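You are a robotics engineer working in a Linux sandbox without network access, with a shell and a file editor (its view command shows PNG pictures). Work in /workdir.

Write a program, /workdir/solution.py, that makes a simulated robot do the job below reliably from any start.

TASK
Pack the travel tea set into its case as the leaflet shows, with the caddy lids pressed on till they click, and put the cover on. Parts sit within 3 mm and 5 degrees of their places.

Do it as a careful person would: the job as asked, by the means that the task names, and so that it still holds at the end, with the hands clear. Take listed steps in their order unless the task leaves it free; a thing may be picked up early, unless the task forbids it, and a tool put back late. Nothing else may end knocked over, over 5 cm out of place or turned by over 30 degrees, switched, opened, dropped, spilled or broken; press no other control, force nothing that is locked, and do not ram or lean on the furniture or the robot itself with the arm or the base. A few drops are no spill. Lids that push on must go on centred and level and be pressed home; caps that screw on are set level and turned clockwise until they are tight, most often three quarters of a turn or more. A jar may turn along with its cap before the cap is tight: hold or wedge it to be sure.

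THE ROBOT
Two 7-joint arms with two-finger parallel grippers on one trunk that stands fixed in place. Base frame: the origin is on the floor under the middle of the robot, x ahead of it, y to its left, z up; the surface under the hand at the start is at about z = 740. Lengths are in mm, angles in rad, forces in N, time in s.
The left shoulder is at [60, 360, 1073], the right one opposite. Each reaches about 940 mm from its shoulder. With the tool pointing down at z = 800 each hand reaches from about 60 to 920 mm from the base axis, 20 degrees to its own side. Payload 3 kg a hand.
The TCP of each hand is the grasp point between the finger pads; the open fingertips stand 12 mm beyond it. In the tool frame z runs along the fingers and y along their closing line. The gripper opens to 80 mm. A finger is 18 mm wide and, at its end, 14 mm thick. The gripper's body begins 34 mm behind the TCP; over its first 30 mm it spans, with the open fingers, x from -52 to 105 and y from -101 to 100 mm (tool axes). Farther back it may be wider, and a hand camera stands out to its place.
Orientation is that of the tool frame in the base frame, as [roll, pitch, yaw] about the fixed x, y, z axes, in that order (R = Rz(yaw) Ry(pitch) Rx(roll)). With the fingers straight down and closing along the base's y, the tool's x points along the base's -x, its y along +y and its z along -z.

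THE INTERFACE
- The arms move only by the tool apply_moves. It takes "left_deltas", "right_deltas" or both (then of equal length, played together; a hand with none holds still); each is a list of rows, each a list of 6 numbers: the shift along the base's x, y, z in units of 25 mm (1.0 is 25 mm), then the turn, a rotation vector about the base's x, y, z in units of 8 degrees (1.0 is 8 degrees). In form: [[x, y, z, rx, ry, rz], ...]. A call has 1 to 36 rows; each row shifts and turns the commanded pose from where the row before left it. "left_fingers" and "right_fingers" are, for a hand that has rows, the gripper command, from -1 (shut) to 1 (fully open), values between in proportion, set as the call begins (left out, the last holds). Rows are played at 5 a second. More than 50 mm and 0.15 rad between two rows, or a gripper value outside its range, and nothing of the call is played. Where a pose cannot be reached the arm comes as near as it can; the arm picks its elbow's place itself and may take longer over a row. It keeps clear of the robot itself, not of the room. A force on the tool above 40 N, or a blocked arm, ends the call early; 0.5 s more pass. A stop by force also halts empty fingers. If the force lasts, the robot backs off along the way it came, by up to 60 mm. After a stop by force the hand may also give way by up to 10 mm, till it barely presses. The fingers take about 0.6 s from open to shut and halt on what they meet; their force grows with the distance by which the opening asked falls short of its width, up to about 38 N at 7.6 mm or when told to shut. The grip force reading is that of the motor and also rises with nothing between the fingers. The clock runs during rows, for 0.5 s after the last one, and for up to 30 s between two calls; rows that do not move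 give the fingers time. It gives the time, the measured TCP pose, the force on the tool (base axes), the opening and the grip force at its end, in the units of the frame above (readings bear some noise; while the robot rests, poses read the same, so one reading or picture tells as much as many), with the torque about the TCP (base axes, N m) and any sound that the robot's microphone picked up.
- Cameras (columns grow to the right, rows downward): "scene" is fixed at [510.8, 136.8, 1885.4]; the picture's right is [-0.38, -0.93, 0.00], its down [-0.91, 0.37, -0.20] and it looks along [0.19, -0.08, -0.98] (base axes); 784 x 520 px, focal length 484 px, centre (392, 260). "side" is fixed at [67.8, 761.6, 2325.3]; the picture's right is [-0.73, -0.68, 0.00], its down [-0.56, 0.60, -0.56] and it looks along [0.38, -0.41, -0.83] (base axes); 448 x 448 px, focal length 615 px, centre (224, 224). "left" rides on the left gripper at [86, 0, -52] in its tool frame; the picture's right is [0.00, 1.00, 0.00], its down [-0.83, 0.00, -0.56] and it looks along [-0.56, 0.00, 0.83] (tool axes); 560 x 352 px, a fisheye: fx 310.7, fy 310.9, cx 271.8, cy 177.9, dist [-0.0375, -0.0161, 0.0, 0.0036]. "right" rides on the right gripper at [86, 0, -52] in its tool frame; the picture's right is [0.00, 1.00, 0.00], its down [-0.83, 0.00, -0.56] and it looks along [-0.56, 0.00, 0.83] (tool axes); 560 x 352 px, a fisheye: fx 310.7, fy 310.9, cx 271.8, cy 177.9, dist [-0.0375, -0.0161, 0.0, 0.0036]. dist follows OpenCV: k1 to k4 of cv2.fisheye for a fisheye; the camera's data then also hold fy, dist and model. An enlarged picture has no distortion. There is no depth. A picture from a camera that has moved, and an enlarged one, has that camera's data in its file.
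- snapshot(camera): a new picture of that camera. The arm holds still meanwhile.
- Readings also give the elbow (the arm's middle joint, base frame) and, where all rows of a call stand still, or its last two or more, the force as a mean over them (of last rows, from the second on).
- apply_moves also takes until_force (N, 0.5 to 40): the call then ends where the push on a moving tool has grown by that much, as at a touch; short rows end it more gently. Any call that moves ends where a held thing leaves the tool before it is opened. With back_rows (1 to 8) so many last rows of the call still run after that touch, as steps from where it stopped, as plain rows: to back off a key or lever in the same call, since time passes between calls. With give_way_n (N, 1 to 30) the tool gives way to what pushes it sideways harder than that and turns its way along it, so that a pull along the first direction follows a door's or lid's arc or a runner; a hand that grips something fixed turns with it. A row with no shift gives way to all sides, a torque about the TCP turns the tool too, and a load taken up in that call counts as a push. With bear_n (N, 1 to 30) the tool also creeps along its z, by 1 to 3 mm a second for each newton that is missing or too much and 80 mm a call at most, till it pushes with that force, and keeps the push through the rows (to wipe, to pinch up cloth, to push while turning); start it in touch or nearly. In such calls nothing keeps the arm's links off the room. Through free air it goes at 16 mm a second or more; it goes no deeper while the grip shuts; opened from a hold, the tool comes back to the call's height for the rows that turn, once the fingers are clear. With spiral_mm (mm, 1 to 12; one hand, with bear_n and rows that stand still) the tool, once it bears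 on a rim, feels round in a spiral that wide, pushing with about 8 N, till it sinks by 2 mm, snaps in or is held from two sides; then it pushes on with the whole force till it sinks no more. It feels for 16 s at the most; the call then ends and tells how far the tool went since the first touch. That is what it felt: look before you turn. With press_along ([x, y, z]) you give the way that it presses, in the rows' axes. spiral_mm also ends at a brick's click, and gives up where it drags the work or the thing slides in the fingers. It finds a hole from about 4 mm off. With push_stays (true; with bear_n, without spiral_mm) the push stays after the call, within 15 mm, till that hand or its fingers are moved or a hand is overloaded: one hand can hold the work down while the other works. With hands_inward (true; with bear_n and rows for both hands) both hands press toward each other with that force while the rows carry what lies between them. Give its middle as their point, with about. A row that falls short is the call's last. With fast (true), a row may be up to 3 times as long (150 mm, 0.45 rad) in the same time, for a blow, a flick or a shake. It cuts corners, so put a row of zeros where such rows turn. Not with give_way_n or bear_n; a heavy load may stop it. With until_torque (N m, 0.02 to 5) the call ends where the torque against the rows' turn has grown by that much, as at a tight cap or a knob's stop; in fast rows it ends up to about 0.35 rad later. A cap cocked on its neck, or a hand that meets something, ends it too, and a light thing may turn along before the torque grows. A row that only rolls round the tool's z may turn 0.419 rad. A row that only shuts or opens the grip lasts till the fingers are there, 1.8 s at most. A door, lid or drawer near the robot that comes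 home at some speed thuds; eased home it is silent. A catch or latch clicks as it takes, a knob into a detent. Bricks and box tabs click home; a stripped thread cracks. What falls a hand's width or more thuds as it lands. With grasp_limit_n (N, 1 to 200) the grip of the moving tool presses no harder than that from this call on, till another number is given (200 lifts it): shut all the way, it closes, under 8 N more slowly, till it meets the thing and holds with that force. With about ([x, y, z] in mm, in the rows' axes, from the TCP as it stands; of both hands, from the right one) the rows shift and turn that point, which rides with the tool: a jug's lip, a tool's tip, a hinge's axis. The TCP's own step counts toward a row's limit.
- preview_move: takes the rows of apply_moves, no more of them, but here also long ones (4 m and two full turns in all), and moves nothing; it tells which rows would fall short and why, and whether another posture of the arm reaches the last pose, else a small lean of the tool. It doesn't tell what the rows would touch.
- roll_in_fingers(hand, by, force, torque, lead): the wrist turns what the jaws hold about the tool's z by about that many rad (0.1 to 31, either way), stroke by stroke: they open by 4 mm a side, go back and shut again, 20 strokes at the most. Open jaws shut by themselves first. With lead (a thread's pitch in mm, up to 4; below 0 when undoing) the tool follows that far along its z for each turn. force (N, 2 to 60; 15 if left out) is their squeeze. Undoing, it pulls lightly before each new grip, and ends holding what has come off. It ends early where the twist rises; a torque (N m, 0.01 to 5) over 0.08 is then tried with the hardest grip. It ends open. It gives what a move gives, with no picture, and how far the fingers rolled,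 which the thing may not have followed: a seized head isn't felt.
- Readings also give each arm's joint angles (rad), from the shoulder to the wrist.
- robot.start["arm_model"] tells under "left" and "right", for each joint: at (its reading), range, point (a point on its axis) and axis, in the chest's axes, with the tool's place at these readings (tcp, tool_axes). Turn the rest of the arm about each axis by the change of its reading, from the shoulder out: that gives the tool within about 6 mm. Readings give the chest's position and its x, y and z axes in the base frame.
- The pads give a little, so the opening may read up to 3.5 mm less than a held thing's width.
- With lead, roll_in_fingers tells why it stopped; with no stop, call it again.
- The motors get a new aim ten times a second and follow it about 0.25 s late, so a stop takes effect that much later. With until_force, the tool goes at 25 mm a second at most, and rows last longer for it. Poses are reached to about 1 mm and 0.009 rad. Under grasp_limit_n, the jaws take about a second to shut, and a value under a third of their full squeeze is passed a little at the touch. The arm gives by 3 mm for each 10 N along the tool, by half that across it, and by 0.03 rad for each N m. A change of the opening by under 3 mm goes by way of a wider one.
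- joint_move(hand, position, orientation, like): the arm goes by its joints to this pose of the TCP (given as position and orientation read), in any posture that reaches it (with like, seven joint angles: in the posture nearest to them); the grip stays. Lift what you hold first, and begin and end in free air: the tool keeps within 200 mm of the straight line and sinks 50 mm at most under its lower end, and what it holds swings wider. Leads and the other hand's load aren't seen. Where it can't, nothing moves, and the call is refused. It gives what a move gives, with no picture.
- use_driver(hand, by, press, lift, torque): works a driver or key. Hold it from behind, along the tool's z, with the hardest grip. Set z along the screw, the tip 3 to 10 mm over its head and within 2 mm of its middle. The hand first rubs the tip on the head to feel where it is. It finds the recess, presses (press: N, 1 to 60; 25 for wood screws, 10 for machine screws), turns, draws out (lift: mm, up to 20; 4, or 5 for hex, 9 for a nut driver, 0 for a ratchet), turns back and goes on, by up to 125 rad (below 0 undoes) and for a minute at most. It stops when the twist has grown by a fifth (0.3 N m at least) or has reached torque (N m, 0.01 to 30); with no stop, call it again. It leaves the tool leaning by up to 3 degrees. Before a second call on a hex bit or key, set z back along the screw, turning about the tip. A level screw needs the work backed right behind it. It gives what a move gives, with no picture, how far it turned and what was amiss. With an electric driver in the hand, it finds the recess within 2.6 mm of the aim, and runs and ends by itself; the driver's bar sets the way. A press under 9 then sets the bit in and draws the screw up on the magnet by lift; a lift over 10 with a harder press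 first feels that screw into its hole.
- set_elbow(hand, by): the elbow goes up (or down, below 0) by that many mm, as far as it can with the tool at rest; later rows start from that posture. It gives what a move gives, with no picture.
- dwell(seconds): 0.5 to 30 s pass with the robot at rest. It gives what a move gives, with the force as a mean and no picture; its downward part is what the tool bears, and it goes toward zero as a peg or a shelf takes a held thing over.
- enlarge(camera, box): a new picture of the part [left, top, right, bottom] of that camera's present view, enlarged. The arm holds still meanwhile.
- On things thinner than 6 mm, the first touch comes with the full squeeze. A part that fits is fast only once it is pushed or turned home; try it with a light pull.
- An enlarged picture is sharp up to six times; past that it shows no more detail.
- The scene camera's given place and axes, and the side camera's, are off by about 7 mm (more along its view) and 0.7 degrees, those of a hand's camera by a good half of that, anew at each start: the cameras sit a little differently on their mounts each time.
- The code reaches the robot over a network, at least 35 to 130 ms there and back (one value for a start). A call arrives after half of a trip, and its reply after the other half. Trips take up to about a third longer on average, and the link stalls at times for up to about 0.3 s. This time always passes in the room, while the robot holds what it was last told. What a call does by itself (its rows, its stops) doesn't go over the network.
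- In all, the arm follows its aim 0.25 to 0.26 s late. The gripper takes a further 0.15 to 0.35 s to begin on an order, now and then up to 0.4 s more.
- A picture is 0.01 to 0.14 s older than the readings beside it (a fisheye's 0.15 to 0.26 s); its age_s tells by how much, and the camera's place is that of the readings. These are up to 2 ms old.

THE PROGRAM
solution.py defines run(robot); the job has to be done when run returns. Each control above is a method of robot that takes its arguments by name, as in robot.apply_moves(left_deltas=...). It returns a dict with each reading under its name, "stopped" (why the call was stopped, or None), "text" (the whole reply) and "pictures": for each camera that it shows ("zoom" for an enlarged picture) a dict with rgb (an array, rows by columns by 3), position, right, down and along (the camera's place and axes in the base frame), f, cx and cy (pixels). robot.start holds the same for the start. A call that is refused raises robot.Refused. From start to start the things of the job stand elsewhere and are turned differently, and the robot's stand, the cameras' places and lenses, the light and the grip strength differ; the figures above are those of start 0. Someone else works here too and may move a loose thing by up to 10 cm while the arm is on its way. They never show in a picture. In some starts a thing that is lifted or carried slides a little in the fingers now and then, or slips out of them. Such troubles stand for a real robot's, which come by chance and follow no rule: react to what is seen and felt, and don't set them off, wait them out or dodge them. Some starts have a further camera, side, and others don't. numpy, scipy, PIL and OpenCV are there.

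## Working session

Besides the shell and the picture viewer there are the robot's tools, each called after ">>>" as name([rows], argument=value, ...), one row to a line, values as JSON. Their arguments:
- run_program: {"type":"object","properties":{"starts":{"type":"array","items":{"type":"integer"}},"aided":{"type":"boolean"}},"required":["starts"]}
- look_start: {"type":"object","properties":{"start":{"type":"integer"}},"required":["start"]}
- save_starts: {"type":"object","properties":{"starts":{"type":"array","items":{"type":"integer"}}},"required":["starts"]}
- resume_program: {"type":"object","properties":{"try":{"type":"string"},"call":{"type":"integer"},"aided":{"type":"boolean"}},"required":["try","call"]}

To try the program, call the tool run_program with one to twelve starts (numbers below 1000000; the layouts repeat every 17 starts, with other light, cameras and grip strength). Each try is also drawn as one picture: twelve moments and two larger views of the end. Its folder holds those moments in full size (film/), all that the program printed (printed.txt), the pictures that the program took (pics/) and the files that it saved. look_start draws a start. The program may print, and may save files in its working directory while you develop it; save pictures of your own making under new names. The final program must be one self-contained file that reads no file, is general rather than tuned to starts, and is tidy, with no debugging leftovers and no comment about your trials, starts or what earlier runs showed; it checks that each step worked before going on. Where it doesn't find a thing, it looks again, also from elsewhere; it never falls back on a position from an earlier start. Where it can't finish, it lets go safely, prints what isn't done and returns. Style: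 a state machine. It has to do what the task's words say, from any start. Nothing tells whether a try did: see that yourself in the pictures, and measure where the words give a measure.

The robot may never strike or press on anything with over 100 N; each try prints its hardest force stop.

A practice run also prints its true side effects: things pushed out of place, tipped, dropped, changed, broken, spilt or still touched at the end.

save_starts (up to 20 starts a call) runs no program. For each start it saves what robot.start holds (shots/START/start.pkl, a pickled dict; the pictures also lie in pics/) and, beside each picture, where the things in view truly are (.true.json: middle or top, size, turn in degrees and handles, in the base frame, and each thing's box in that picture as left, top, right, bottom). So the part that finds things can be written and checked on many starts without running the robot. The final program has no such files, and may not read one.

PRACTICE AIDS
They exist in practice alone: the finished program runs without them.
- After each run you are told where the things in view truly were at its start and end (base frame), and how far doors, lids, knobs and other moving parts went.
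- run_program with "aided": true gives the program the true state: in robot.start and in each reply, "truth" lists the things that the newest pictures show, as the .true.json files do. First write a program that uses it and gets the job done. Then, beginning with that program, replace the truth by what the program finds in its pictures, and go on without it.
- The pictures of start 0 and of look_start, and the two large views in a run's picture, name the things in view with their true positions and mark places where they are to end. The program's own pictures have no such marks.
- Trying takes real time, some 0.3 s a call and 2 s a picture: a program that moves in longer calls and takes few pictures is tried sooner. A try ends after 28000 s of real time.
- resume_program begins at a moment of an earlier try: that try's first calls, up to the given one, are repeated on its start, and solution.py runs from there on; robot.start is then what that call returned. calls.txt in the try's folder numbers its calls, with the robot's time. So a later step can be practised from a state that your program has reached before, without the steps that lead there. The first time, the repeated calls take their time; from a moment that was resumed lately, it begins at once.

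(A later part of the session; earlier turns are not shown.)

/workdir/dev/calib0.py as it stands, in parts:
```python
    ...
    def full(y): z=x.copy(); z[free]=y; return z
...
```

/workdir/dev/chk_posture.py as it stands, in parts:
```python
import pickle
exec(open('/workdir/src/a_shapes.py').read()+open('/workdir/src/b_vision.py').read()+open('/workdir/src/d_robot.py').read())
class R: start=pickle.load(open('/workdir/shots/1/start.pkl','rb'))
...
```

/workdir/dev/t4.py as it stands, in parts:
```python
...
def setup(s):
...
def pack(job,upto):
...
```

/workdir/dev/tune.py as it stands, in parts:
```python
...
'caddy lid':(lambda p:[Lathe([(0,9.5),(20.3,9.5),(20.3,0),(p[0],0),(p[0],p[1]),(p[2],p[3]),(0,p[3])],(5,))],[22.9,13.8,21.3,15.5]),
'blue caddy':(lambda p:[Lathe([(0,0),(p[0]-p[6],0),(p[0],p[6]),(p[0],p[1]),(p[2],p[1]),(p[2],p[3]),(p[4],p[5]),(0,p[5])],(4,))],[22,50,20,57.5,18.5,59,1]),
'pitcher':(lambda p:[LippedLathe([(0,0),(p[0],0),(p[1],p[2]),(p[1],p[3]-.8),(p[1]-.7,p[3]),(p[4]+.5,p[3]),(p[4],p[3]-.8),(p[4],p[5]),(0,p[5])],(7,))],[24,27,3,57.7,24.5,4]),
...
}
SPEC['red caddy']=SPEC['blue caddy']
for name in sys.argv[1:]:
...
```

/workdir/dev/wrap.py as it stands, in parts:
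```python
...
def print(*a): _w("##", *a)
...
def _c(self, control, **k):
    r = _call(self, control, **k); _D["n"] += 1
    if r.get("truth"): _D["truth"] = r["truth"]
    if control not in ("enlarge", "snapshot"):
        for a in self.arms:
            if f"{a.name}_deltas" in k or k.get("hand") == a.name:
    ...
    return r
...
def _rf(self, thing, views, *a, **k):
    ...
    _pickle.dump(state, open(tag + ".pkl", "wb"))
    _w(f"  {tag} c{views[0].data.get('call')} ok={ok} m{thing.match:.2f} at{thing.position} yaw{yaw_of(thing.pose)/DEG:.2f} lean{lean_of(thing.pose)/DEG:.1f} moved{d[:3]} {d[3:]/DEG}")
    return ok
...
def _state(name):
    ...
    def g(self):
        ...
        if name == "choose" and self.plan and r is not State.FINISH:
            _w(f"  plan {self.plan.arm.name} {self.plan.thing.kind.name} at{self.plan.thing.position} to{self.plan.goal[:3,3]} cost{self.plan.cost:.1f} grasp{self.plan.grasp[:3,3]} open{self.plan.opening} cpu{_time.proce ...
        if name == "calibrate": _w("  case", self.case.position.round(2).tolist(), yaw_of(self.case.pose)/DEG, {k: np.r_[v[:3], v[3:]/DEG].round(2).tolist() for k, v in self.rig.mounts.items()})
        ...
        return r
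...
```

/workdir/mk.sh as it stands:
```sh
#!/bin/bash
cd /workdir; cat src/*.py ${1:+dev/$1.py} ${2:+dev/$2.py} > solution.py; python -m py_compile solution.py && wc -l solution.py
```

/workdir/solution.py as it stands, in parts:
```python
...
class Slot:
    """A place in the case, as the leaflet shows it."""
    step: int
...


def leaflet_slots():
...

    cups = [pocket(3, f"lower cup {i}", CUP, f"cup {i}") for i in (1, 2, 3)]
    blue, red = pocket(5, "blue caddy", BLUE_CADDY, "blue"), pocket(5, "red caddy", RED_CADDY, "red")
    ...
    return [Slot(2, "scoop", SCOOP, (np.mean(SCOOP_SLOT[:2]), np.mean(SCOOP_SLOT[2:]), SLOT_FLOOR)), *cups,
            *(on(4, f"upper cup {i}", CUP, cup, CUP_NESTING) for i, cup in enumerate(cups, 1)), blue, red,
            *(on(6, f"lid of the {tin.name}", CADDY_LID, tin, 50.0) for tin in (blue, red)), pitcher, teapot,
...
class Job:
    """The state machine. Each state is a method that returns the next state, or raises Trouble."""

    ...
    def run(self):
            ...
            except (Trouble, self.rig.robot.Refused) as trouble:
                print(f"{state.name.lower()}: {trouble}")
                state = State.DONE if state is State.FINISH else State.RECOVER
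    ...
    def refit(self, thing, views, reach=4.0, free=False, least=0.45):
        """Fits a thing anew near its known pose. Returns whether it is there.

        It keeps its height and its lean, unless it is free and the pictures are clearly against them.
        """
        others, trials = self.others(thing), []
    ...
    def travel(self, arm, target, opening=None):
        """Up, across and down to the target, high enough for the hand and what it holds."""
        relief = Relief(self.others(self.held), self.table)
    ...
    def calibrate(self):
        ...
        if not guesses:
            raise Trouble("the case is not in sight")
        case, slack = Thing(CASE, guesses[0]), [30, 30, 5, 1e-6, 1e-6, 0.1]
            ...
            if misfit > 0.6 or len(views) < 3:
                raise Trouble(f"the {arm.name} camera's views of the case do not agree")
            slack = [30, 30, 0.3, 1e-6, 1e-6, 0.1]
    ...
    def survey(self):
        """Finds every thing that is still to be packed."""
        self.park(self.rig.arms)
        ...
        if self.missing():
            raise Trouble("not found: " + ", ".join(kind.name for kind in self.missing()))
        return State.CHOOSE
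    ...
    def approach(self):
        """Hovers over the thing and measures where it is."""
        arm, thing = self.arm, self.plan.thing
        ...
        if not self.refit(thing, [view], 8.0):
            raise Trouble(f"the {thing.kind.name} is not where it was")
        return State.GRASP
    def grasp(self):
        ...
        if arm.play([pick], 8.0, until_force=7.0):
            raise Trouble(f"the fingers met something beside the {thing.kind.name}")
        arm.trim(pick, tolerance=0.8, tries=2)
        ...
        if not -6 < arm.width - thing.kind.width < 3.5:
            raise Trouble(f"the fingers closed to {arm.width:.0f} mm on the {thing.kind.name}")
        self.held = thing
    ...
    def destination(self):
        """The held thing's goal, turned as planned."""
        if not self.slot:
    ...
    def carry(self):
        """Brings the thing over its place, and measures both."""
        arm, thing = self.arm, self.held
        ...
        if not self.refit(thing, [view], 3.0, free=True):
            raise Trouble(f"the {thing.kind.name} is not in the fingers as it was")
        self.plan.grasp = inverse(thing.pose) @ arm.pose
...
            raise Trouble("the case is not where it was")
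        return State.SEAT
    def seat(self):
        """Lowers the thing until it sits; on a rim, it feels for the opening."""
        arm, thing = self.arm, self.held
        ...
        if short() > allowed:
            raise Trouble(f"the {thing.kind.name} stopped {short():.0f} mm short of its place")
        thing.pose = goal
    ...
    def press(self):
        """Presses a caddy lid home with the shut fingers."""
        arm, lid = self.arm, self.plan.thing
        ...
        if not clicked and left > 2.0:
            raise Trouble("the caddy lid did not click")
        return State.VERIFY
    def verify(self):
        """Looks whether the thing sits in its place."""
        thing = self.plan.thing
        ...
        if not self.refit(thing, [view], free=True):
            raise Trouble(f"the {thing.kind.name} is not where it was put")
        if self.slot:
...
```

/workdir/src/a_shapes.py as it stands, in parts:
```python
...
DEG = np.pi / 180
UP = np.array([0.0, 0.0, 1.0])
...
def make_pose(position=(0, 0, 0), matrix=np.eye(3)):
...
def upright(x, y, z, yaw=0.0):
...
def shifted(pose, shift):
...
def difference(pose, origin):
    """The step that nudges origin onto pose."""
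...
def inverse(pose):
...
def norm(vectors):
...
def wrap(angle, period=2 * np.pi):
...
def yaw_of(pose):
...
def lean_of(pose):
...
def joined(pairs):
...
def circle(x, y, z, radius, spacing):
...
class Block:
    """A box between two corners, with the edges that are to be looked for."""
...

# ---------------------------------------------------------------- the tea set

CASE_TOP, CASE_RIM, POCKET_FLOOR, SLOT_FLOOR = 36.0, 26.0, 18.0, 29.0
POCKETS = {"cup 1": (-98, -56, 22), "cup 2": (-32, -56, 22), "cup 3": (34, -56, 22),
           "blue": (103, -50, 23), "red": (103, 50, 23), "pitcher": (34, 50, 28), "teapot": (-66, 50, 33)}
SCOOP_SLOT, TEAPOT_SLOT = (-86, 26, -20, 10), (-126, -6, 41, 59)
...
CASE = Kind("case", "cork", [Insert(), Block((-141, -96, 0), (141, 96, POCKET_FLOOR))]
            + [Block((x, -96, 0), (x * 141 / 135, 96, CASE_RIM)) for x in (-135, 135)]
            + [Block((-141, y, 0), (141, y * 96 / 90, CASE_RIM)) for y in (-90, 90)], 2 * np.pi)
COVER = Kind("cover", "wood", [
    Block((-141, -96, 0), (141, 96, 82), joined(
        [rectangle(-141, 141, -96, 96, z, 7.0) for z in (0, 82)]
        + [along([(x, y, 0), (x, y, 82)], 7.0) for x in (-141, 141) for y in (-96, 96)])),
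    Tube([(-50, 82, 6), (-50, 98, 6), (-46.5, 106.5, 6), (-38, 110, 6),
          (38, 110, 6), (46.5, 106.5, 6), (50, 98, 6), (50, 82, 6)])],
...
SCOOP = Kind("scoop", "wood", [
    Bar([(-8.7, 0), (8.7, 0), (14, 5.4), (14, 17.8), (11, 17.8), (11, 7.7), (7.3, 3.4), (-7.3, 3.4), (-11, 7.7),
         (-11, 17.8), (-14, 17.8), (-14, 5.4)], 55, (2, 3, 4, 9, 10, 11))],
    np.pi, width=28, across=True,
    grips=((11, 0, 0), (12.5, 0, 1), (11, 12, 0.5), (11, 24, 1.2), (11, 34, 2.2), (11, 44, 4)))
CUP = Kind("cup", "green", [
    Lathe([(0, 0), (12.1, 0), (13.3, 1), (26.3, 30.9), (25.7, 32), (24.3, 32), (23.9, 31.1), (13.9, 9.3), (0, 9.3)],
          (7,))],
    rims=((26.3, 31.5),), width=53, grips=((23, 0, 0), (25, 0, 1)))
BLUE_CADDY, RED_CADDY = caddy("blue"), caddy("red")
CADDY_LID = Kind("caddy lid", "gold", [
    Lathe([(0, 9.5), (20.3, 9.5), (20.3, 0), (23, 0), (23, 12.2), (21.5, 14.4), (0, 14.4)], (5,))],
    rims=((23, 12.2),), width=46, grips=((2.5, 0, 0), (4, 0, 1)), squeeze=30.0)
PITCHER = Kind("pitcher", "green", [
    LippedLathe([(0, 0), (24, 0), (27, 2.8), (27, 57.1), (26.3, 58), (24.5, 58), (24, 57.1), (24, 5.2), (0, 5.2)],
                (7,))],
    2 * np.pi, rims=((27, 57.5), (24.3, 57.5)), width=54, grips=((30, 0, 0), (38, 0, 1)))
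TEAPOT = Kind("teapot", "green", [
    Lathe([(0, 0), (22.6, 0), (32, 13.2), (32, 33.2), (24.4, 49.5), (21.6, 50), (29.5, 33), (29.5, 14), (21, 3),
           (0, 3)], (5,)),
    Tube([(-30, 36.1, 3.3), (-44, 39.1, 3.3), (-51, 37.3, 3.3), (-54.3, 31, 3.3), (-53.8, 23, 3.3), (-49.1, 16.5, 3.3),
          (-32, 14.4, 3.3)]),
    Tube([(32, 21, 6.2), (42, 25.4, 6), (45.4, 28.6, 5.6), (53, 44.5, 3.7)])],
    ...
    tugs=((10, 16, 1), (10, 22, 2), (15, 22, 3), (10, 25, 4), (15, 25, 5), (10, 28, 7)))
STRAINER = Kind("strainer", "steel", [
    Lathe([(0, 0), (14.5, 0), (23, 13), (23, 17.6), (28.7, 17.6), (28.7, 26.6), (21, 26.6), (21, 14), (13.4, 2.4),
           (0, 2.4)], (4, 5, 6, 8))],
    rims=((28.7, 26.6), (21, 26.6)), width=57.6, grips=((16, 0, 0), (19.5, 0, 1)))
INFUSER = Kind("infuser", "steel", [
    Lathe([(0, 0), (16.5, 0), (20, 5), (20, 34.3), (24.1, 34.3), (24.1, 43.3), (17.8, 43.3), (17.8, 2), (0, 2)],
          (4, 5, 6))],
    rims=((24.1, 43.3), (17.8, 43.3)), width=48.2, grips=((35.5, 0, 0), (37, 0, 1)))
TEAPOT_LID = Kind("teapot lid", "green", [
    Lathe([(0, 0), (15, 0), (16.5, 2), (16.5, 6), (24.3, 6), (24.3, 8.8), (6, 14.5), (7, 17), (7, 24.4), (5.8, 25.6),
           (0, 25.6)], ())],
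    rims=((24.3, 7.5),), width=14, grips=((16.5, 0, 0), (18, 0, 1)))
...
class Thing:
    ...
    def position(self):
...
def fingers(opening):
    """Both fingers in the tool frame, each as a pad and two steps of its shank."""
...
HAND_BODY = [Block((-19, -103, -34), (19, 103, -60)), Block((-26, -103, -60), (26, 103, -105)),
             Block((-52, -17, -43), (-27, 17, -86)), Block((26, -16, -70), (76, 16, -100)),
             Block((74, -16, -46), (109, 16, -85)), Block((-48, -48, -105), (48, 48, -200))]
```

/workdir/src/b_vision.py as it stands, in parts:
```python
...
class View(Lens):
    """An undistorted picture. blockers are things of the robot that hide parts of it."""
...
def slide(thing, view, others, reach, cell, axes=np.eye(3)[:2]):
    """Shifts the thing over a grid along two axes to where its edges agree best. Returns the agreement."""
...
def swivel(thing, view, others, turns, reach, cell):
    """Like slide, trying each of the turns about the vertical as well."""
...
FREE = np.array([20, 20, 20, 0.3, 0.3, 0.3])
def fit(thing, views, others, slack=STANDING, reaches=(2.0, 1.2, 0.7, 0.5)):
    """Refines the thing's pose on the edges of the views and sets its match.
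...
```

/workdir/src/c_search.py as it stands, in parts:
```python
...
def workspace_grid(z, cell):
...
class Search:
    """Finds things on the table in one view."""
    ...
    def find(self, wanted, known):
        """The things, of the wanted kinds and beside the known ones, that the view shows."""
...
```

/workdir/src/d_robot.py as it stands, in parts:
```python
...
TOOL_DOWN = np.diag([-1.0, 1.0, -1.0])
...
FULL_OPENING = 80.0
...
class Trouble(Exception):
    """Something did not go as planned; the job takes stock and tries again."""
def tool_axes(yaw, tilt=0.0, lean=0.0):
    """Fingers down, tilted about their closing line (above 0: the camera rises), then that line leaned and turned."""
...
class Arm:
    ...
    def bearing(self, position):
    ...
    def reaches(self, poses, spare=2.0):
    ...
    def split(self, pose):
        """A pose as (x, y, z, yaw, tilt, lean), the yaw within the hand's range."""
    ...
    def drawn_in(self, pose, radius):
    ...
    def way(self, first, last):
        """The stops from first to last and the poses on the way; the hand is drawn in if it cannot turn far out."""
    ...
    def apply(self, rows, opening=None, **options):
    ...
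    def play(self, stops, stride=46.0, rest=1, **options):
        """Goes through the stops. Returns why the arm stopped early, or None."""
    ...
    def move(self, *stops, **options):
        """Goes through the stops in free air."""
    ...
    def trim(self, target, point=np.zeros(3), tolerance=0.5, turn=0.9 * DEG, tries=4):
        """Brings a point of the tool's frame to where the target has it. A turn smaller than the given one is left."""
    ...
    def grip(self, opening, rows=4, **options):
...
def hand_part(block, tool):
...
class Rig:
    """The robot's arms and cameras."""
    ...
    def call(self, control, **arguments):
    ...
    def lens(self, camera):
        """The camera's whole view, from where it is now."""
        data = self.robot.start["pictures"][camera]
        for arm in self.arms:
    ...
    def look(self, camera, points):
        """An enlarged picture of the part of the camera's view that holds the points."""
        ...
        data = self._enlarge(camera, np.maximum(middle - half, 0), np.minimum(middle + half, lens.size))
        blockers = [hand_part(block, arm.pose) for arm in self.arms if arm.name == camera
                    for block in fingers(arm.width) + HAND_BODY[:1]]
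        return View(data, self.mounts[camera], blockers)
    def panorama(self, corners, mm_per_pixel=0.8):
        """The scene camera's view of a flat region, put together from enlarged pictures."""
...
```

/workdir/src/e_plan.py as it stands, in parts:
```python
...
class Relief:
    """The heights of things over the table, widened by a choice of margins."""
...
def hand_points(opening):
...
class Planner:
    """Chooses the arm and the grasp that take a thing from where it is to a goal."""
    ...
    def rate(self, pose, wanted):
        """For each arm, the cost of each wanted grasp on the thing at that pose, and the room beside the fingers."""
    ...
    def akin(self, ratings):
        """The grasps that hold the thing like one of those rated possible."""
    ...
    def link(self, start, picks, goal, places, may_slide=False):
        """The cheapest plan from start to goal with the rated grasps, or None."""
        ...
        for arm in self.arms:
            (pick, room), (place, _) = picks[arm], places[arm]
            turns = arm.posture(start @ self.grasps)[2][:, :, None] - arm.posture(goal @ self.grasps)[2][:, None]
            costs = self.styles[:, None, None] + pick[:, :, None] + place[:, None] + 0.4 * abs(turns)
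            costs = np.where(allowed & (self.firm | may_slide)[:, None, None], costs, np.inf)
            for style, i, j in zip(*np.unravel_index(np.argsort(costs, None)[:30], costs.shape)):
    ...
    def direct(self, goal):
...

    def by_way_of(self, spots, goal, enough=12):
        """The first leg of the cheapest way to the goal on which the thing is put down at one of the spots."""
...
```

```bash
cd /workdir; python - <<'E'
p='src/a_shapes.py'; s=open(p).read()
s=s.replace('''# ---------------------------------------------------------------- the tea set
''','''class Hood(Block):
    """A box that is open below."""

    def skin(self, spacing):
        points = super().skin(spacing)
        return points[(points[:, 2] > self.low[2]) | (abs(points[:, :2]) == self.high[:2]).any(1)]


# ---------------------------------------------------------------- the tea set
''')
s=s.replace("    Block((-141, -96, 0), (141, 96, 82), joined(","    Hood((-141, -96, 0), (141, 96, 82), joined(")
open(p,'w').write(s)

p='src/d_robot.py'; s=open(p).read()
s=s.replace('''        blockers = [hand_part(block, arm.pose) for arm in self.arms if arm.name == camera
                    for block in fingers(arm.width) + HAND_BODY[:1]]''','''        blockers = [hand_part(block, arm.pose) for arm in self.arms
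                    for block in fingers(arm.width) + (HAND_BODY[:1] if arm.name == camera else HAND_BODY)]''')
open(p,'w').write(s)

p='src/e_plan.py'; s=open(p).read()
a=s.index("    def by_way_of(")
s=s[:a]+'''    def by_way_of(self, spots, goal, later=None):
        """The first leg of a way to the goal on which the thing is put down at one of the spots, or None.

        later is the planner for the second leg, if other things will stand elsewhere by then.
        """
        later, ways = later or self, []
        places = later.rate(goal, self.firm[:, None])
        if not (self.akin(self.picks).any() and self.akin(places).any()):
            return None
        for spot in islice((spot for spot in spots if self.relief.rise(spot, self.thing.kind.skin, 12) < 1), 600):
            first = self.link(self.thing.pose, self.picks, spot, self.rate(spot, self.akin(self.picks)), True)
            second = first and later.link(spot, later.rate(spot, self.akin(places)), goal, places)
            if second:
                first.cost += second.cost
                ways.append(first)
                if len(ways) == 16:
                    break
        return min(ways, key=lambda plan: plan.cost, default=None)
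'''
s=s.replace('''            (pick, room), (place, _) = picks[arm], places[arm]
''','''            (pick, room), (place, _) = picks[arm], places[arm]
            if np.isinf(pick.min() + place.min()):
                continue
''')
open(p,'w').write(s)
E
cat > src/f_job.py <<'E'


# ---------------------------------------------------------------- the job

TABLE = 740.0       # about; it is measured by touch
FINGERTIP = np.array([0.0, 0.0, 12.0])
BARE_CORK = (-110.0, 5.0, CASE_TOP)


@dataclass(eq=False)
class Slot:
    """A place in the case, as the leaflet shows it."""
    step: int
    name: str
    kind: Kind
    place: tuple            # x, y and z in the case's frame
    host: "Slot" = None     # the slot whose thing it rests on
    thing: Thing = None     # what has been packed there
    failures: int = 0


def leaflet_slots():
    """The places in the order in which they are filled."""
    def pocket(step, name, kind, key):
        return Slot(step, name, kind, (*POCKETS[key][:2], POCKET_FLOOR))

    def on(step, name, kind, host, height):
        return Slot(step, name, kind, tuple(np.add(host.place, UP * height)), host)

    cups = [pocket(3, f"lower cup {i}", CUP, f"cup {i}") for i in (1, 2, 3)]
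    blue, red = pocket(5, "blue caddy", BLUE_CADDY, "blue"), pocket(5, "red caddy", RED_CADDY, "red")
    pitcher, teapot = pocket(7, "pitcher", PITCHER, "pitcher"), pocket(7, "teapot", TEAPOT, "teapot")
    infuser = on(8, "infuser", INFUSER, teapot, 15.7)
    return [Slot(2, "scoop", SCOOP, (np.mean(SCOOP_SLOT[:2]), np.mean(SCOOP_SLOT[2:]), SLOT_FLOOR)), *cups,
            *(on(4, f"upper cup {i}", CUP, cup, 9.0) for i, cup in enumerate(cups, 1)), blue, red,
            *(on(6, f"lid of the {tin.name}", CADDY_LID, tin, 50.0) for tin in (blue, red)), pitcher, teapot,
            on(8, "strainer", STRAINER, pitcher, 40.4), infuser, on(9, "teapot lid", TEAPOT_LID, infuser, 37.3),
            Slot(10, "cover", COVER, (0, 0, CASE_RIM))]


class State(Enum):
    CALIBRATE = auto()
    SURVEY = auto()
    CHOOSE = auto()
    APPROACH = auto()
    GRASP = auto()
    TUG = auto()
    CARRY = auto()
    SEAT = auto()
    RELEASE = auto()
    PRESS = auto()
    VERIFY = auto()
    RECOVER = auto()
    FINISH = auto()
    DONE = auto()


def surroundings(point, radius, height):
    return np.vstack([circle(*point[:2], point[2] + z, radius, radius / 3)[0] for z in (0, height)])


class Job:
    """The state machine. Each state is a method that returns the next state, or raises Trouble."""

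    def __init__(self, robot):
        self.rig, self.slots, self.table = Rig(robot), leaflet_slots(), TABLE
        self.case, self.loose, self.table_top = None, [], None
        self.slot = self.plan = self.held = None
        self.troubles, self.clicked = 0, False

    def run(self, state=State.CALIBRATE):
        while state is not State.DONE:
            try:
                state = getattr(self, state.name.lower())()
            except (Trouble, self.rig.robot.Refused) as trouble:
                print(f"{state.name.lower()}: {trouble}")
                state = State.DONE if state is State.FINISH else State.RECOVER

    # ---- what is where

    @property
    def arm(self):
        return self.plan.arm

    @property
    def idle_arm(self):
        return next(arm for arm in self.rig.arms if arm is not self.arm)

    def open_slots(self):
        return [slot for slot in self.slots if not slot.thing]

    def packed(self):
        return [slot.thing for slot in self.slots if slot.thing]

    def others(self, *but):
        return [thing for thing in [self.case, *self.packed(), *self.loose] if thing and thing not in but]

    def missing(self):
        wanted = [slot.kind for slot in self.open_slots()]
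        for thing in self.loose:
            wanted.remove(thing.kind)
        return wanted

    def goal(self, slot):
        goal = self.case.pose @ upright(*slot.place)
        if slot.host and slot.host.thing:
            goal[:2, 3] = carry(slot.host.thing.pose, UP * slot.host.kind.height)[:2]
        return goal

    def destination(self):
        """The held thing's goal, turned as planned."""
        if not self.slot:
            return self.plan.goal
        goal = self.goal(self.slot)
        spin = yaw_of(self.plan.goal) - yaw_of(goal)
        period = self.held.kind.period
        return goal @ upright(0, 0, 0, spin - wrap(spin, period) if period else spin)

    def refit(self, thing, views, reach=4.0, give=np.inf):
        """Fits a thing anew near its known pose. Returns whether it is there.

        It keeps its height and its lean, unless the pictures put them off by more than give (mm or 1.5 degrees each).
        """
        others = self.others(thing)
        near, far = Thing(thing.kind, thing.pose), Thing(thing.kind, thing.pose)
        slide(far, views[0], others, reach, max(0.5, reach / 8))
        best = near if fit(near, views, others) > fit(far, views, others) - 0.01 else far
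        free = Thing(thing.kind, best.pose)
        if fit(free, views, others, FREE, (3.0, 2.0, 1.2, 0.7, 0.5)) < 0.45 and best.match < 0.45:
            return False
        change = difference(free.pose, best.pose)
        self.last_change = (change, best.match, free.match)
        if max(abs(change[2]), norm(change[3:5]) / (1.5 * DEG)) > give and free.match > best.match + 0.03 * give:
            best = free
        if thing is self.case:
            for content in self.packed():
                content.pose = best.pose @ inverse(thing.pose) @ content.pose
        thing.pose, thing.match = best.pose, best.match
        return True

    # ---- plans

    def planner(self, thing, others=None):
        return Planner(self.rig.arms, thing, others or self.others(thing), self.table)

    def spots(self, thing):
        """Upright poses on the table, those first that are near the thing and near a shoulder."""
        def effort(spot):
            return norm(spot - thing.position) + min(norm(spot[:2] - arm.shoulder[:2]) for arm in self.rig.arms) / 2

        places = [spot for spot in workspace_grid(self.table, 25.0).reshape(-1, 3)
                  if cv2.pointPolygonTest(self.table_top, tuple(spot[:2]), True) > 0]
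        turns = np.array([0, -25, 25, -50, 50] if thing.kind.period else [0]) * DEG
        return [upright(*spot, yaw_of(thing.pose) + turn) for spot in sorted(places, key=effort) for turn in turns]

    def candidates(self, slot):
        goal = self.goal(slot)[:3, 3]
        return sorted((thing for thing in self.loose if thing.kind is slot.kind), key=lambda t: norm(t.position - goal))

    def early_plan(self):
        """A move of the teapot, if the tall caddies, once in the case, would bar the way to it."""
        slot = next(slot for slot in self.slots if slot.kind is TEAPOT)
        earlier = [s for s in self.slots[:self.slots.index(slot)] if not s.thing]
        teapot, goal = self.candidates(slot)[0], self.goal(slot)
        staying = [thing for thing in self.others(teapot) if thing not in self.loose
                   or all(thing.kind is not s.kind for s in earlier)]
        later = self.planner(teapot, staying + [Thing(s.kind, self.goal(s)) for s in earlier])
        late = later.direct(goal) or later.by_way_of(self.spots(teapot), goal)
        if late and late.cost < 16:
            return None
        early = self.planner(teapot).by_way_of(self.spots(teapot), goal, later)
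        return early if early and (not late or early.cost < late.cost - 2) else None

    def clearing_plan(self, thing):
        """A move that takes the thing's nearest neighbour out of the way."""
        for other in sorted(self.loose, key=lambda other: norm(other.position - thing.position)):
            if other is not thing and other.kind is not COVER and norm(other.position - thing.position) < 190:
                goal = self.goal(next(slot for slot in self.open_slots() if slot.kind is other.kind))
                spots = [spot for spot in self.spots(other) if norm(spot[:3, 3] - thing.position) > 210]
                plan = self.planner(other).by_way_of(spots, goal)
                if plan:
                    return plan
        return None

    # ---- moves and looks

    def travel(self, arm, target, opening=None):
        """Up, across and down to the target, high enough for the hand and what it holds."""
        held = self.held if self.plan and arm is self.arm else None
        relief = Relief(self.others(held), self.table)
        points = hand_points(arm.width if held else FULL_OPENING)
        if held:
            points = np.vstack([points, carry(inverse(self.plan.grasp), held.kind.skin)])
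        stops, path = arm.way(arm.pose, target)
        level = (path[:, 2, 3] + relief.rise(path, points, 16)).max() + 12
        stops = [shifted(stop, UP * max(level - stop[2, 3], 0)) for stop in stops]
        arm.move(*stops, target, opening=opening, stride=32.0 if held else 46.0, rest=2)

    def park(self, *arms):
        for arm in arms:
            if norm(arm.pose[:3, 3] - arm.home()[:3, 3]) > 20:
                lifted = shifted(arm.pose, UP * max(self.table + 170 - arm.pose[2, 3], 0))
                arm.move(*arm.way(lifted, arm.home())[0], opening=FULL_OPENING, rest=0)

    def over(self, thing, pose, clearance):
        """The tool pose raised until the TCP stands that far over the thing's top."""
        return shifted(pose, UP * (thing.skin()[:, 2].max() + clearance - pose[2, 3]))

    def look_around(self, point, radius, height):
        return self.rig.look(self.arm.name, surroundings(point, radius, height))

    def watch_case(self):
        """A view of the case, and of the cover over it, from the idle hand."""
        arm, middle = self.idle_arm, self.case.position + UP * 50
        viewpoint = arm.viewpoint(middle, 420.0, tool_axes(-arm.side * 45 * DEG, -15 * DEG))
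        if norm(viewpoint[:3, 3] - arm.pose[:3, 3]) > 15:
            arm.move(viewpoint, opening=FULL_OPENING, rest=2)
        return self.rig.look(arm.name, surroundings(self.case.position, 175.0, 170.0))

    def views_of_case(self, arm, case):
        """Pictures of the case from all round."""
        views = []
        for turn, tilt, lean, aside, distance in ((-40, -8, 0, 0, 280), (10, 0, -22, -110, 270), (10, 0, 22, 110, 270),
                                                  (90, 0, 14 * arm.side, 0, 260), (160, 18, 0, 0, 230)):
            axes = tool_axes(arm.bearing(case.position) - arm.side * turn * DEG, tilt * DEG, lean * DEG)
            pose = arm.viewpoint(case.position + UP * CASE_TOP + aside * axes[:, 1] * (1, 1, 0), distance, axes)
            if arm.reaches(pose, 15):
                arm.move(pose, rest=2)
                views.append(self.rig.look(arm.name, case.middle + 1.2 * (case.skin() - case.middle)))
        return views

    def touch_cork(self, arm, case):
        """The height of the table, from a touch on the case's cork."""
        point = carry(case.pose, np.array(BARE_CORK))
        pose = make_pose(point + UP * (FINGERTIP[2] + 8), tool_axes(arm.bearing(point)))
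        arm.move(shifted(arm.drawn_in(pose, 760), UP * 130), shifted(pose, UP * 90), pose, opening=0.0)
        touched = arm.play([shifted(pose, -UP * 14)], 1.3, until_force=4.0)
        height = carry(arm.pose, FINGERTIP)[2] - CASE_TOP
        if not touched or abs(height - case.position[2]) > 5:
            raise Trouble("the cork is not where it was seen")
        return height

    # ---- the states

    def calibrate(self):
        """Finds the case, and on it the table's height and the corrections of the cameras' mounts."""
        self.park(*self.rig.arms)
        scene = View(self.rig.call("snapshot", camera="scene")["pictures"]["scene"], self.rig.mounts["scene"])
        guesses = Search(scene, self.table).guesses(CASE)
        if not guesses:
            raise Trouble("the case is not in sight")
        case, mounts = Thing(CASE, guesses[0]), self.rig.mounts
        for arm in self.rig.arms:
            views = self.views_of_case(arm, case)
            for height_is_known in (False, True) if arm is self.rig.arms[0] else (True,):
                slack = [30, 30, 1e-6 if height_is_known else 5, 1e-6, 1e-6, 0.1]
                mount, misfit = calibrate(views, case, [], mounts[arm.name], slack)
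                if misfit > 0.6 or len(views) < 3:
                    raise Trouble(f"the {arm.name} camera's views of the case do not agree")
                if not height_is_known:
                    self.table = case.pose[2, 3] = self.touch_cork(arm, case)
            mounts[arm.name] = mount
            self.park(arm)
        view = self.rig.panorama(case.middle + 1.3 * (case.skin() - case.middle))
        mounts["scene"], _ = calibrate([view], case, [], mounts["scene"], np.full(6, 1e-6))
        self.case = case
        return State.SURVEY

    def survey(self):
        """Finds every thing that is still to be packed."""
        self.park(*self.rig.arms)
        view = self.rig.panorama(workspace_grid(self.table, 20.0).reshape(-1, 3))
        self.loose = []
        self.loose = Search(view, self.table).find(self.missing(), self.others())
        if self.table_top is None:
            self.table_top = cv2.convexHull(np.float32([thing.position[:2] for thing in self.others()]))
        if self.missing():
            raise Trouble("not found: " + ", ".join(kind.name for kind in self.missing()))
        return State.CHOOSE

    def choose(self):
        """Plans the easiest move of the leaflet's next step, or else a move that makes way for it."""
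        waiting = self.open_slots()
        if not waiting:
            return State.FINISH
        due = list({slot.kind: slot for slot in reversed(waiting) if slot.step == waiting[0].step}.values())[::-1]
        self.slot, self.plan = None, self.early_plan() if waiting[0].kind is BLUE_CADDY and len(due) == 2 else None
        if self.plan:
            return State.APPROACH
        options = [(self.planner(thing).direct(self.goal(slot)), slot) for slot in due for thing in self.candidates(slot)[:2]]
        options = [option for option in options if option[0]]
        if all(plan.cost > 12 for plan, _ in options):
            thing = self.candidates(due[0])[0]
            detour = self.planner(thing).by_way_of(self.spots(thing), self.goal(due[0]))
            detour = detour or (None if options else self.clearing_plan(thing))
            options += [(detour, None)] if detour else []
        if not options:
            raise Trouble(f"no way to take the {due[0].name}")
        self.plan, self.slot = min(options, key=lambda option: option[0].cost)
        return State.APPROACH

    def approach(self):
        """Hovers over the thing and measures where it is."""
        arm, thing = self.arm, self.plan.thing
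        self.park(self.idle_arm)
        self.travel(arm, self.over(thing, thing.pose @ self.plan.grasp, 45), self.plan.opening)
        view, before = self.look_around(thing.position, thing.kind.radius + 20, thing.kind.height), thing.pose
        if thing.kind in (TEAPOT, PITCHER):
            swivel(thing, view, self.others(thing), np.r_[-12:13:3, 168:193:3] * DEG, 5, 1.0)
        if not self.refit(thing, [view], 8.0):
            raise Trouble(f"the {thing.kind.name} is not where it was")
        if abs(difference(thing.pose, before)[5]) > 8 * DEG:
            return State.CHOOSE
        return State.GRASP

    def grasp(self):
        arm, thing = self.arm, self.plan.thing
        pick = thing.pose @ self.plan.grasp
        above = self.over(thing, pick, 16)
        arm.move(above)
        arm.trim(above, tolerance=0.8, tries=2)
        if arm.play([pick], 8.0, until_force=7.0):
            raise Trouble(f"the fingers met something beside the {thing.kind.name}")
        arm.trim(pick, tolerance=0.8, tries=2)
        self.plan.grasp = inverse(thing.pose) @ arm.pose
        arm.grip(0.0, 6, grasp_limit_n=thing.kind.squeeze)
        if not (-6 if self.plan.lifted else -16) < arm.width - thing.kind.width < 3.5:
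            raise Trouble(f"the fingers closed to {arm.width:.0f} mm on the {thing.kind.name}")
        self.held = thing
        return State.CARRY if self.plan.lifted else State.TUG

    def tug(self):
        """Slides a thing that the fingers reach only by its near side."""
        arm, thing = self.arm, self.held
        stopped = arm.play([shifted(self.plan.goal, UP) @ self.plan.grasp], 6.0, until_force=12.0)
        moved = arm.pose @ inverse(self.plan.grasp)
        thing.pose = upright(*moved[:2, 3], self.table, yaw_of(moved))
        if stopped:
            raise Trouble(f"the {thing.kind.name} did not slide freely")
        return State.RELEASE

    def measure_held(self, view):
        """Finds how the thing lies in the fingers."""
        thing = self.held
        thing.pose = self.arm.pose @ inverse(self.plan.grasp)
        if not self.refit(thing, [view], 4.0, 0.0 if thing.kind is COVER else 1.2):
            raise Trouble(f"the {thing.kind.name} is not in the fingers as it was")
        self.plan.grasp = inverse(thing.pose) @ self.arm.pose

    def raised(self, goal, margin, clearance):
        """The tool pose at which the held thing hangs that far over all that is within the margin of its goal."""
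        rise = Relief(self.others(self.held), self.table).rise(goal, self.held.kind.skin, margin)
        return shifted(goal, UP * (rise + clearance)) @ self.plan.grasp

    def carry(self):
        """Brings the thing over its place, and measures both."""
        thing, goal = self.held, self.destination()
        self.travel(self.arm, self.raised(goal, 8 if thing.kind is not COVER else 30, 14))
        height = self.arm.pose[2, 3] - goal[2, 3] + 10
        view = self.watch_case() if thing.kind is COVER else self.look_around(goal[:3, 3], 85.0, height)
        self.measure_held(view)
        if self.slot and not self.refit(self.case, [view]):
            raise Trouble("the case is not where it was")
        if self.slot and self.slot.host:
            self.refit(self.slot.host.thing, [view], 2.0)
        return State.SEAT

    def seat(self):
        """Lowers the thing until it sits; on a rim, it feels for the opening."""
        arm, thing, goal = self.arm, self.held, self.destination()
        if arm.play([self.raised(goal, 3, 3)], 16.0, until_force=8.0):
            raise Trouble(f"the {thing.kind.name} met something over its place")
        if thing.kind is COVER:
            self.measure_held(self.watch_case())
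        foot = inverse(self.plan.grasp)[:3, 3]
        arm.trim(self.raised(goal, 3, 3), foot, turn=(0.25 if thing.kind is COVER else 0.9) * DEG)

        def short():
            return carry(arm.pose, foot)[2] - goal[2, 3]

        arm.play([shifted(arm.pose, -UP * (short() + 2.5))], 5.0, until_force=6.0)
        self.clicked = bool(self.rig.readings["heard"])
        allowed = 6.5 if thing.kind is CADDY_LID else 2.2
        if short() > allowed and self.slot:
            print("spiral at", round(short(), 1))
            arm.apply(np.zeros((2, 6)), bear_n=9.0, spiral_mm=3.0, press_along=[0, 0, -1])
        print(self.slot and self.slot.name, "short", round(short(), 1))
        if short() > allowed:
            raise Trouble(f"the {thing.kind.name} stopped {short():.0f} mm short of its place")
        thing.pose = goal
        return State.RELEASE

    def release(self):
        arm, thing = self.arm, self.held
        arm.grip(thing.kind.width + thing.kind.spread)
        self.held = None
        arm.move(self.over(thing, arm.pose, 45), stride=20.0, rest=2)
        return State.PRESS if self.slot and thing.kind is CADDY_LID and not self.clicked else State.VERIFY

    def press(self):
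        """Presses a caddy lid home with the shut fingers."""
        arm, lid = self.arm, self.plan.thing
        home = make_pose(carry(lid.pose, UP * lid.kind.height) + FINGERTIP, tool_axes(arm.split(arm.pose)[3]))
        arm.move(shifted(home, UP * 14), opening=0.0, rest=3)
        arm.trim(shifted(home, UP * 14), FINGERTIP, 0.7)
        arm.play([shifted(arm.pose, -UP * 29)], 2.0, until_force=36.0)
        clicked, left = self.rig.readings["heard"], arm.pose[2, 3] - home[2, 3]
        print("press", clicked, round(left, 1))
        arm.move(shifted(home, UP * 45), opening=60.0, rest=2)
        if not clicked and left > 2.0:
            raise Trouble("the caddy lid did not click")
        return State.VERIFY

    def verify(self):
        """Looks whether the thing sits in its place."""
        thing, slot = self.plan.thing, self.slot
        view = self.watch_case() if thing.kind is COVER else self.look_around(thing.position, 75.0, thing.kind.height)
        if slot and thing.kind is not COVER:
            self.refit(self.case, [view])
        if not self.refit(thing, [view], 4.0 if self.plan.lifted else 12.0, 2.0):
            raise Trouble(f"the {thing.kind.name} is not where it was put")
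        if slot:
            miss = inverse(self.case.pose @ upright(*slot.place)) @ thing.pose
            print(slot.name, miss[:3, 3].round(1), round(lean_of(miss) / DEG, 1), round(yaw_of(miss) / DEG, 1), round(thing.match, 2))
            self.loose.remove(thing)
            slot.thing = thing
        return State.CHOOSE

    def recover(self):
        self.troubles += 1
        if self.troubles > 6 or not self.plan:
            return State.FINISH
        arm = self.arm
        if self.held and abs(arm.width - self.held.kind.width) < 6 and self.plan.lifted:
            return State.CARRY
        self.held = None
        arm.move(shifted(arm.pose, UP * 50), opening=self.plan.opening, stride=20.0)
        return State.SURVEY

    def finish(self):
        self.park(*self.rig.arms)
        return State.DONE


def run(robot):
    Job(robot).run()
E
python - <<'E'
p='/workdir/dev/wrap.py'; s=open(p).read()
s=s.replace('''moved{d[:3]} {d[3:]/DEG}")''','''moved{d[:3]} {d[3:]/DEG}" + (" free{} {} m{:.2f}>{:.2f}".format(self.last_change[0][:3], self.last_change[0][3:]/DEG, *self.last_change[1:]) if ok else ""))''')
s=s.replace("cost{self.plan.cost:.1f}","cost{self.plan.cost:.1f} lifted{self.plan.lifted}")
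open(p,'w').write(s)
E
cat > dev/t5.py <<'E'
# whole teapot story per layout
exec(open('/workdir/dev/t4.py').read().split("def desc")[0])
def desc(p):
    if not p: return 'NONE'
    y,l,ti=Rotation.from_matrix(p.grasp[:3,:3]@TOOL_DOWN).as_euler('ZXY')/DEG
    return f"{p.thing.kind.name} {p.arm.name[0]} c{p.cost:.1f} {'' if p.lifted else 'TUG'} t{ti+l:.0f}"
for s in map(int,sys.argv[1:]):
    job=setup(s); pack(job,'blue caddy'); out=[]; t0=time.time()
    for n in range(16):
        try:
            if job.choose() is State.FINISH: break
        except Trouble as e: out.append(str(e)); break
        p=job.plan; t=p.thing
        if not job.slot: out.append(f"[{len(job.packed())}] "+desc(p)+f" by{(p.goal[:2,3]-t.position[:2]).round()} {wrap(yaw_of(p.goal)-yaw_of(t.pose))/DEG:.0f}")
        else:
            if p.cost>8 or t.kind is TEAPOT: out.append(desc(p))
            job.slot.thing=t; job.loose.remove(t)
        t.pose=p.goal
    print(s,f'{time.time()-t0:.0f}s','; '.join(out),flush=True)
E
python dev/t5.py 0 1 2 3 4 5 6 7 8 > tmp/o1 & python dev/t5.py 9 10 11 12 13 14 15 16 > tmp/o2; wait; cat tmp/o1 tmp/o2
```

```text
0 52s [12] teapot r c12.3 TUG t32 by[-86. -32.] -50; teapot r c4.9  t-20
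1 26s teapot r c6.6  t32
2 42s [7] teapot r c17.1 TUG t26 by[-29.  -1.] -50; teapot r c5.5  t-20
3 54s [12] teapot r c13.2  t44 by[-95. -45.] -50; teapot r c2.5  t-20
4 45s [12] teapot r c7.6 TUG t-20 by[-62.  -1.] 0; teapot r c3.7  t-20
5 62s [12] teapot r c16.7 TUG t32 by[-65. -79.] -50; teapot r c2.4  t-14
6 85s [12] teapot r c12.0 TUG t20 by[ -1. -29.] -25; teapot r c5.2  t-20
7 46s [12] teapot r c7.4 TUG t-20 by[-37. -33.] -25; teapot r c3.1  t-20
8 26s teapot r c6.9  t32
9 33s teapot r c9.9  t26
10 43s [12] teapot r c6.4  t-26 by[-62. -22.] 0; teapot r c3.0  t-20
11 41s [12] teapot r c11.7 TUG t32 by[-63. -60.] -25; teapot r c2.0  t-14
12 56s [12] teapot r c8.9 TUG t-26 by[-56. -31.] -50; teapot r c1.8  t-14
13 27s teapot r c5.2  t26
14 42s [12] teapot r c10.3 TUG t-26 by[-34. -26.] 0; teapot r c3.7  t-20
15 39s [12] teapot r c10.1 TUG t-26 by[-50. -19.] -25; teapot r c4.2  t-20
16 47s [12] teapot r c10.4  t32 by[-70. -23.] -50; teapot r c4.7  t-20
```

```bash
cd /workdir; ./mk.sh wrap
```

```text
1647 solution.py
```

>>> run_program(starts=[0,1,2])

```text
start 0: the program ran to its end; ended at 651 s after 313 calls; force stops 0; side effects: none; picture: runs/013_start0/film.png
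truly, at the start (base frame, mm): tea case middle [787.0, -55.0, 758.0], turned -91.0 degrees; small teapot middle [946.0, -303.0, 765.0], turned -47.0 degrees; tall infuser middle [937.0, -440.0, 761.0], turned -89.0 degrees; small teapot lid middle [812.0, -280.0, 753.0], turned -81.0 degrees; tea pitcher middle [818.0, -369.0, 769.0], turned -96.0 degrees; shallow strainer middle [794.0, -505.0, 753.0], turned -85.0 degrees; tasting cup middle [675.0, 156.0, 756.0], turned -106.0 degrees; tasting cup middle [667.0, 232.0, 756.0], turned -91.0 degrees; tasting cup middle [637.0, 335.0, 756.0], turned -119.0 degrees; tasting cup middle [771.0, 141.0, 756.0], turned -77.0 degrees; tasting cup middle [748.0, 249.0, 756.0], turned -73.0 degrees; tasting cup middle [757.0, 343.0, 756.0], turned -92.0 degrees; red tea caddy middle [637.0, -174.0, 769.0], turned -100.0 degrees; blue tea caddy middle [736.0, -296.0, 769.0], turned -114.0 degrees; tea scoop middle [682.0, -457.0, 749.0], turned 1.0 degrees; case cover middle [925.0, 250.0, 799.0], turned -90.0 degrees
truly, at the end (base frame, mm): tea case middle [787.0, -55.0, 758.0], turned -91.0 degrees; small teapot middle [837.0, 10.0, 783.0], turned -93.0 degrees; tall infuser middle [837.0, 8.0, 795.0], turned -83.0 degrees; small teapot lid middle [836.0, 8.0, 824.0], turned -97.0 degrees; tea pitcher middle [836.0, -91.0, 787.0], turned -93.0 degrees; shallow strainer middle [836.0, -91.0, 811.0], turned -56.0 degrees; tasting cup middle [734.0, 45.0, 774.0], turned -114.0 degrees; tasting cup middle [731.0, -22.0, 774.0], turned -107.0 degrees; tasting cup middle [732.0, -22.0, 783.0], turned -144.0 degrees; tasting cup middle [731.0, -88.0, 783.0], turned -108.0 degrees; tasting cup middle [730.0, -89.0, 774.0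], turned -142.0 degrees; tasting cup middle [734.0, 45.0, 783.0], turned -116.0 degrees; red tea caddy middle [835.0, -158.0, 787.0], turned -101.0 degrees; blue tea caddy middle [735.0, -158.0, 787.0], turned -101.0 degrees; tea scoop middle [782.0, -25.0, 778.0], turned 89.0 degrees; case cover middle [1006.0, 239.0, 799.0], turned -90.0 degrees

start 1: the program ran to its end; ended at 79 s after 32 calls; force stops 0; side effects: none; picture: runs/013_start1/film.png
truly, at the start (base frame, mm): tea case middle [741.0, -70.0, 758.0], turned -90.0 degrees; small teapot middle [919.0, -213.0, 765.0], turned -64.0 degrees; tall infuser middle [903.0, -364.0, 761.0], turned -86.0 degrees; small teapot lid middle [825.0, -264.0, 753.0], turned -88.0 degrees; tea pitcher middle [821.0, -372.0, 769.0], turned -81.0 degrees; shallow strainer middle [884.0, -478.0, 753.0], turned -62.0 degrees; tasting cup middle [635.0, 171.0, 756.0], turned -90.0 degrees; tasting cup middle [663.0, 257.0, 756.0], turned -77.0 degrees; tasting cup middle [643.0, 348.0, 756.0], turned -111.0 degrees; tasting cup middle [753.0, 157.0, 756.0], turned -102.0 degrees; tasting cup middle [759.0, 231.0, 756.0], turned -95.0 degrees; tasting cup middle [761.0, 363.0, 756.0], turned -102.0 degrees; red tea caddy middle [743.0, -265.0, 769.0], turned -102.0 degrees; blue tea caddy middle [719.0, -330.0, 769.0], turned -86.0 degrees; tea scoop middle [732.0, -446.0, 749.0], turned 14.0 degrees; case cover middle [918.0, 298.0, 799.0], turned -92.0 degrees
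truly, at the end (base frame, mm): tea case middle [741.0, -70.0, 758.0], turned -90.0 degrees; small teapot middle [919.0, -213.0, 765.0], turned -64.0 degrees; tall infuser middle [903.0, -364.0, 761.0], turned -86.0 degrees; small teapot lid middle [825.0, -264.0, 753.0], turned -88.0 degrees; tea pitcher middle [821.0, -372.0, 769.0], turned -81.0 degrees; shallow strainer middle [884.0, -478.0, 753.0], turned -62.0 degrees; tasting cup middle [635.0, 171.0, 756.0], turned -90.0 degrees; tasting cup middle [663.0, 257.0, 756.0], turned -77.0 degrees; tasting cup middle [643.0, 348.0, 756.0], turned -111.0 degrees; tasting cup middle [753.0, 157.0, 756.0], turned -102.0 degrees; tasting cup middle [759.0, 231.0, 756.0], turned -95.0 degrees; tasting cup middle [761.0, 363.0, 756.0], turned -102.0 degrees; red tea caddy middle [743.0, -265.0, 769.0], turned -102.0 degrees; blue tea caddy middle [719.0, -330.0, 769.0], turned -86.0 degrees; tea scoop middle [732.0, -446.0, 749.0], turned 14.0 degrees; case cover middle [918.0, 298.0, 799.0], turned -92.0 degrees

start 2: the program ran to its end; ended at 73 s after 28 calls; force stops 0; side effects: none; picture: runs/013_start2/film.png
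truly, at the start (base frame, mm): tea case middle [770.0, -52.0, 758.0], turned -88.0 degrees; small teapot middle [939.0, -234.0, 765.0], turned -77.0 degrees; tall infuser middle [904.0, -394.0, 761.0], turned -112.0 degrees; small teapot lid middle [827.0, -248.0, 753.0], turned -79.0 degrees; tea pitcher middle [806.0, -341.0, 769.0], turned -95.0 degrees; shallow strainer middle [823.0, -443.0, 753.0], turned -78.0 degrees; tasting cup middle [640.0, 170.0, 756.0], turned -96.0 degrees; tasting cup middle [677.0, 242.0, 756.0], turned -93.0 degrees; tasting cup middle [675.0, 338.0, 756.0], turned -105.0 degrees; tasting cup middle [761.0, 174.0, 756.0], turned -80.0 degrees; tasting cup middle [765.0, 255.0, 756.0], turned -89.0 degrees; tasting cup middle [753.0, 327.0, 756.0], turned -93.0 degrees; red tea caddy middle [717.0, -264.0, 769.0], turned -105.0 degrees; blue tea caddy middle [717.0, -356.0, 769.0], turned -93.0 degrees; tea scoop middle [705.0, -460.0, 749.0], turned 23.0 degrees; case cover middle [912.0, 264.0, 799.0], turned -89.0 degrees
truly, at the end (base frame, mm): tea case middle [707.0, -53.0, 758.0], turned -78.0 degrees; small teapot middle [939.0, -234.0, 765.0], turned -77.0 degrees; tall infuser middle [904.0, -394.0, 761.0], turned -112.0 degrees; small teapot lid middle [827.0, -248.0, 753.0], turned -79.0 degrees; tea pitcher middle [806.0, -341.0, 769.0], turned -95.0 degrees; shallow strainer middle [823.0, -443.0, 753.0], turned -78.0 degrees; tasting cup middle [640.0, 170.0, 756.0], turned -96.0 degrees; tasting cup middle [677.0, 242.0, 756.0], turned -93.0 degrees; tasting cup middle [675.0, 338.0, 756.0], turned -105.0 degrees; tasting cup middle [761.0, 174.0, 756.0], turned -80.0 degrees; tasting cup middle [765.0,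 255.0, 756.0], turned -89.0 degrees; tasting cup middle [753.0, 327.0, 756.0], turned -93.0 degrees; red tea caddy middle [717.0, -264.0, 769.0], turned -105.0 degrees; blue tea caddy middle [717.0, -356.0, 769.0], turned -93.0 degrees; tea scoop middle [705.0, -460.0, 749.0], turned 23.0 degrees; case cover middle [912.0, 264.0, 799.0], turned -89.0 degrees
```

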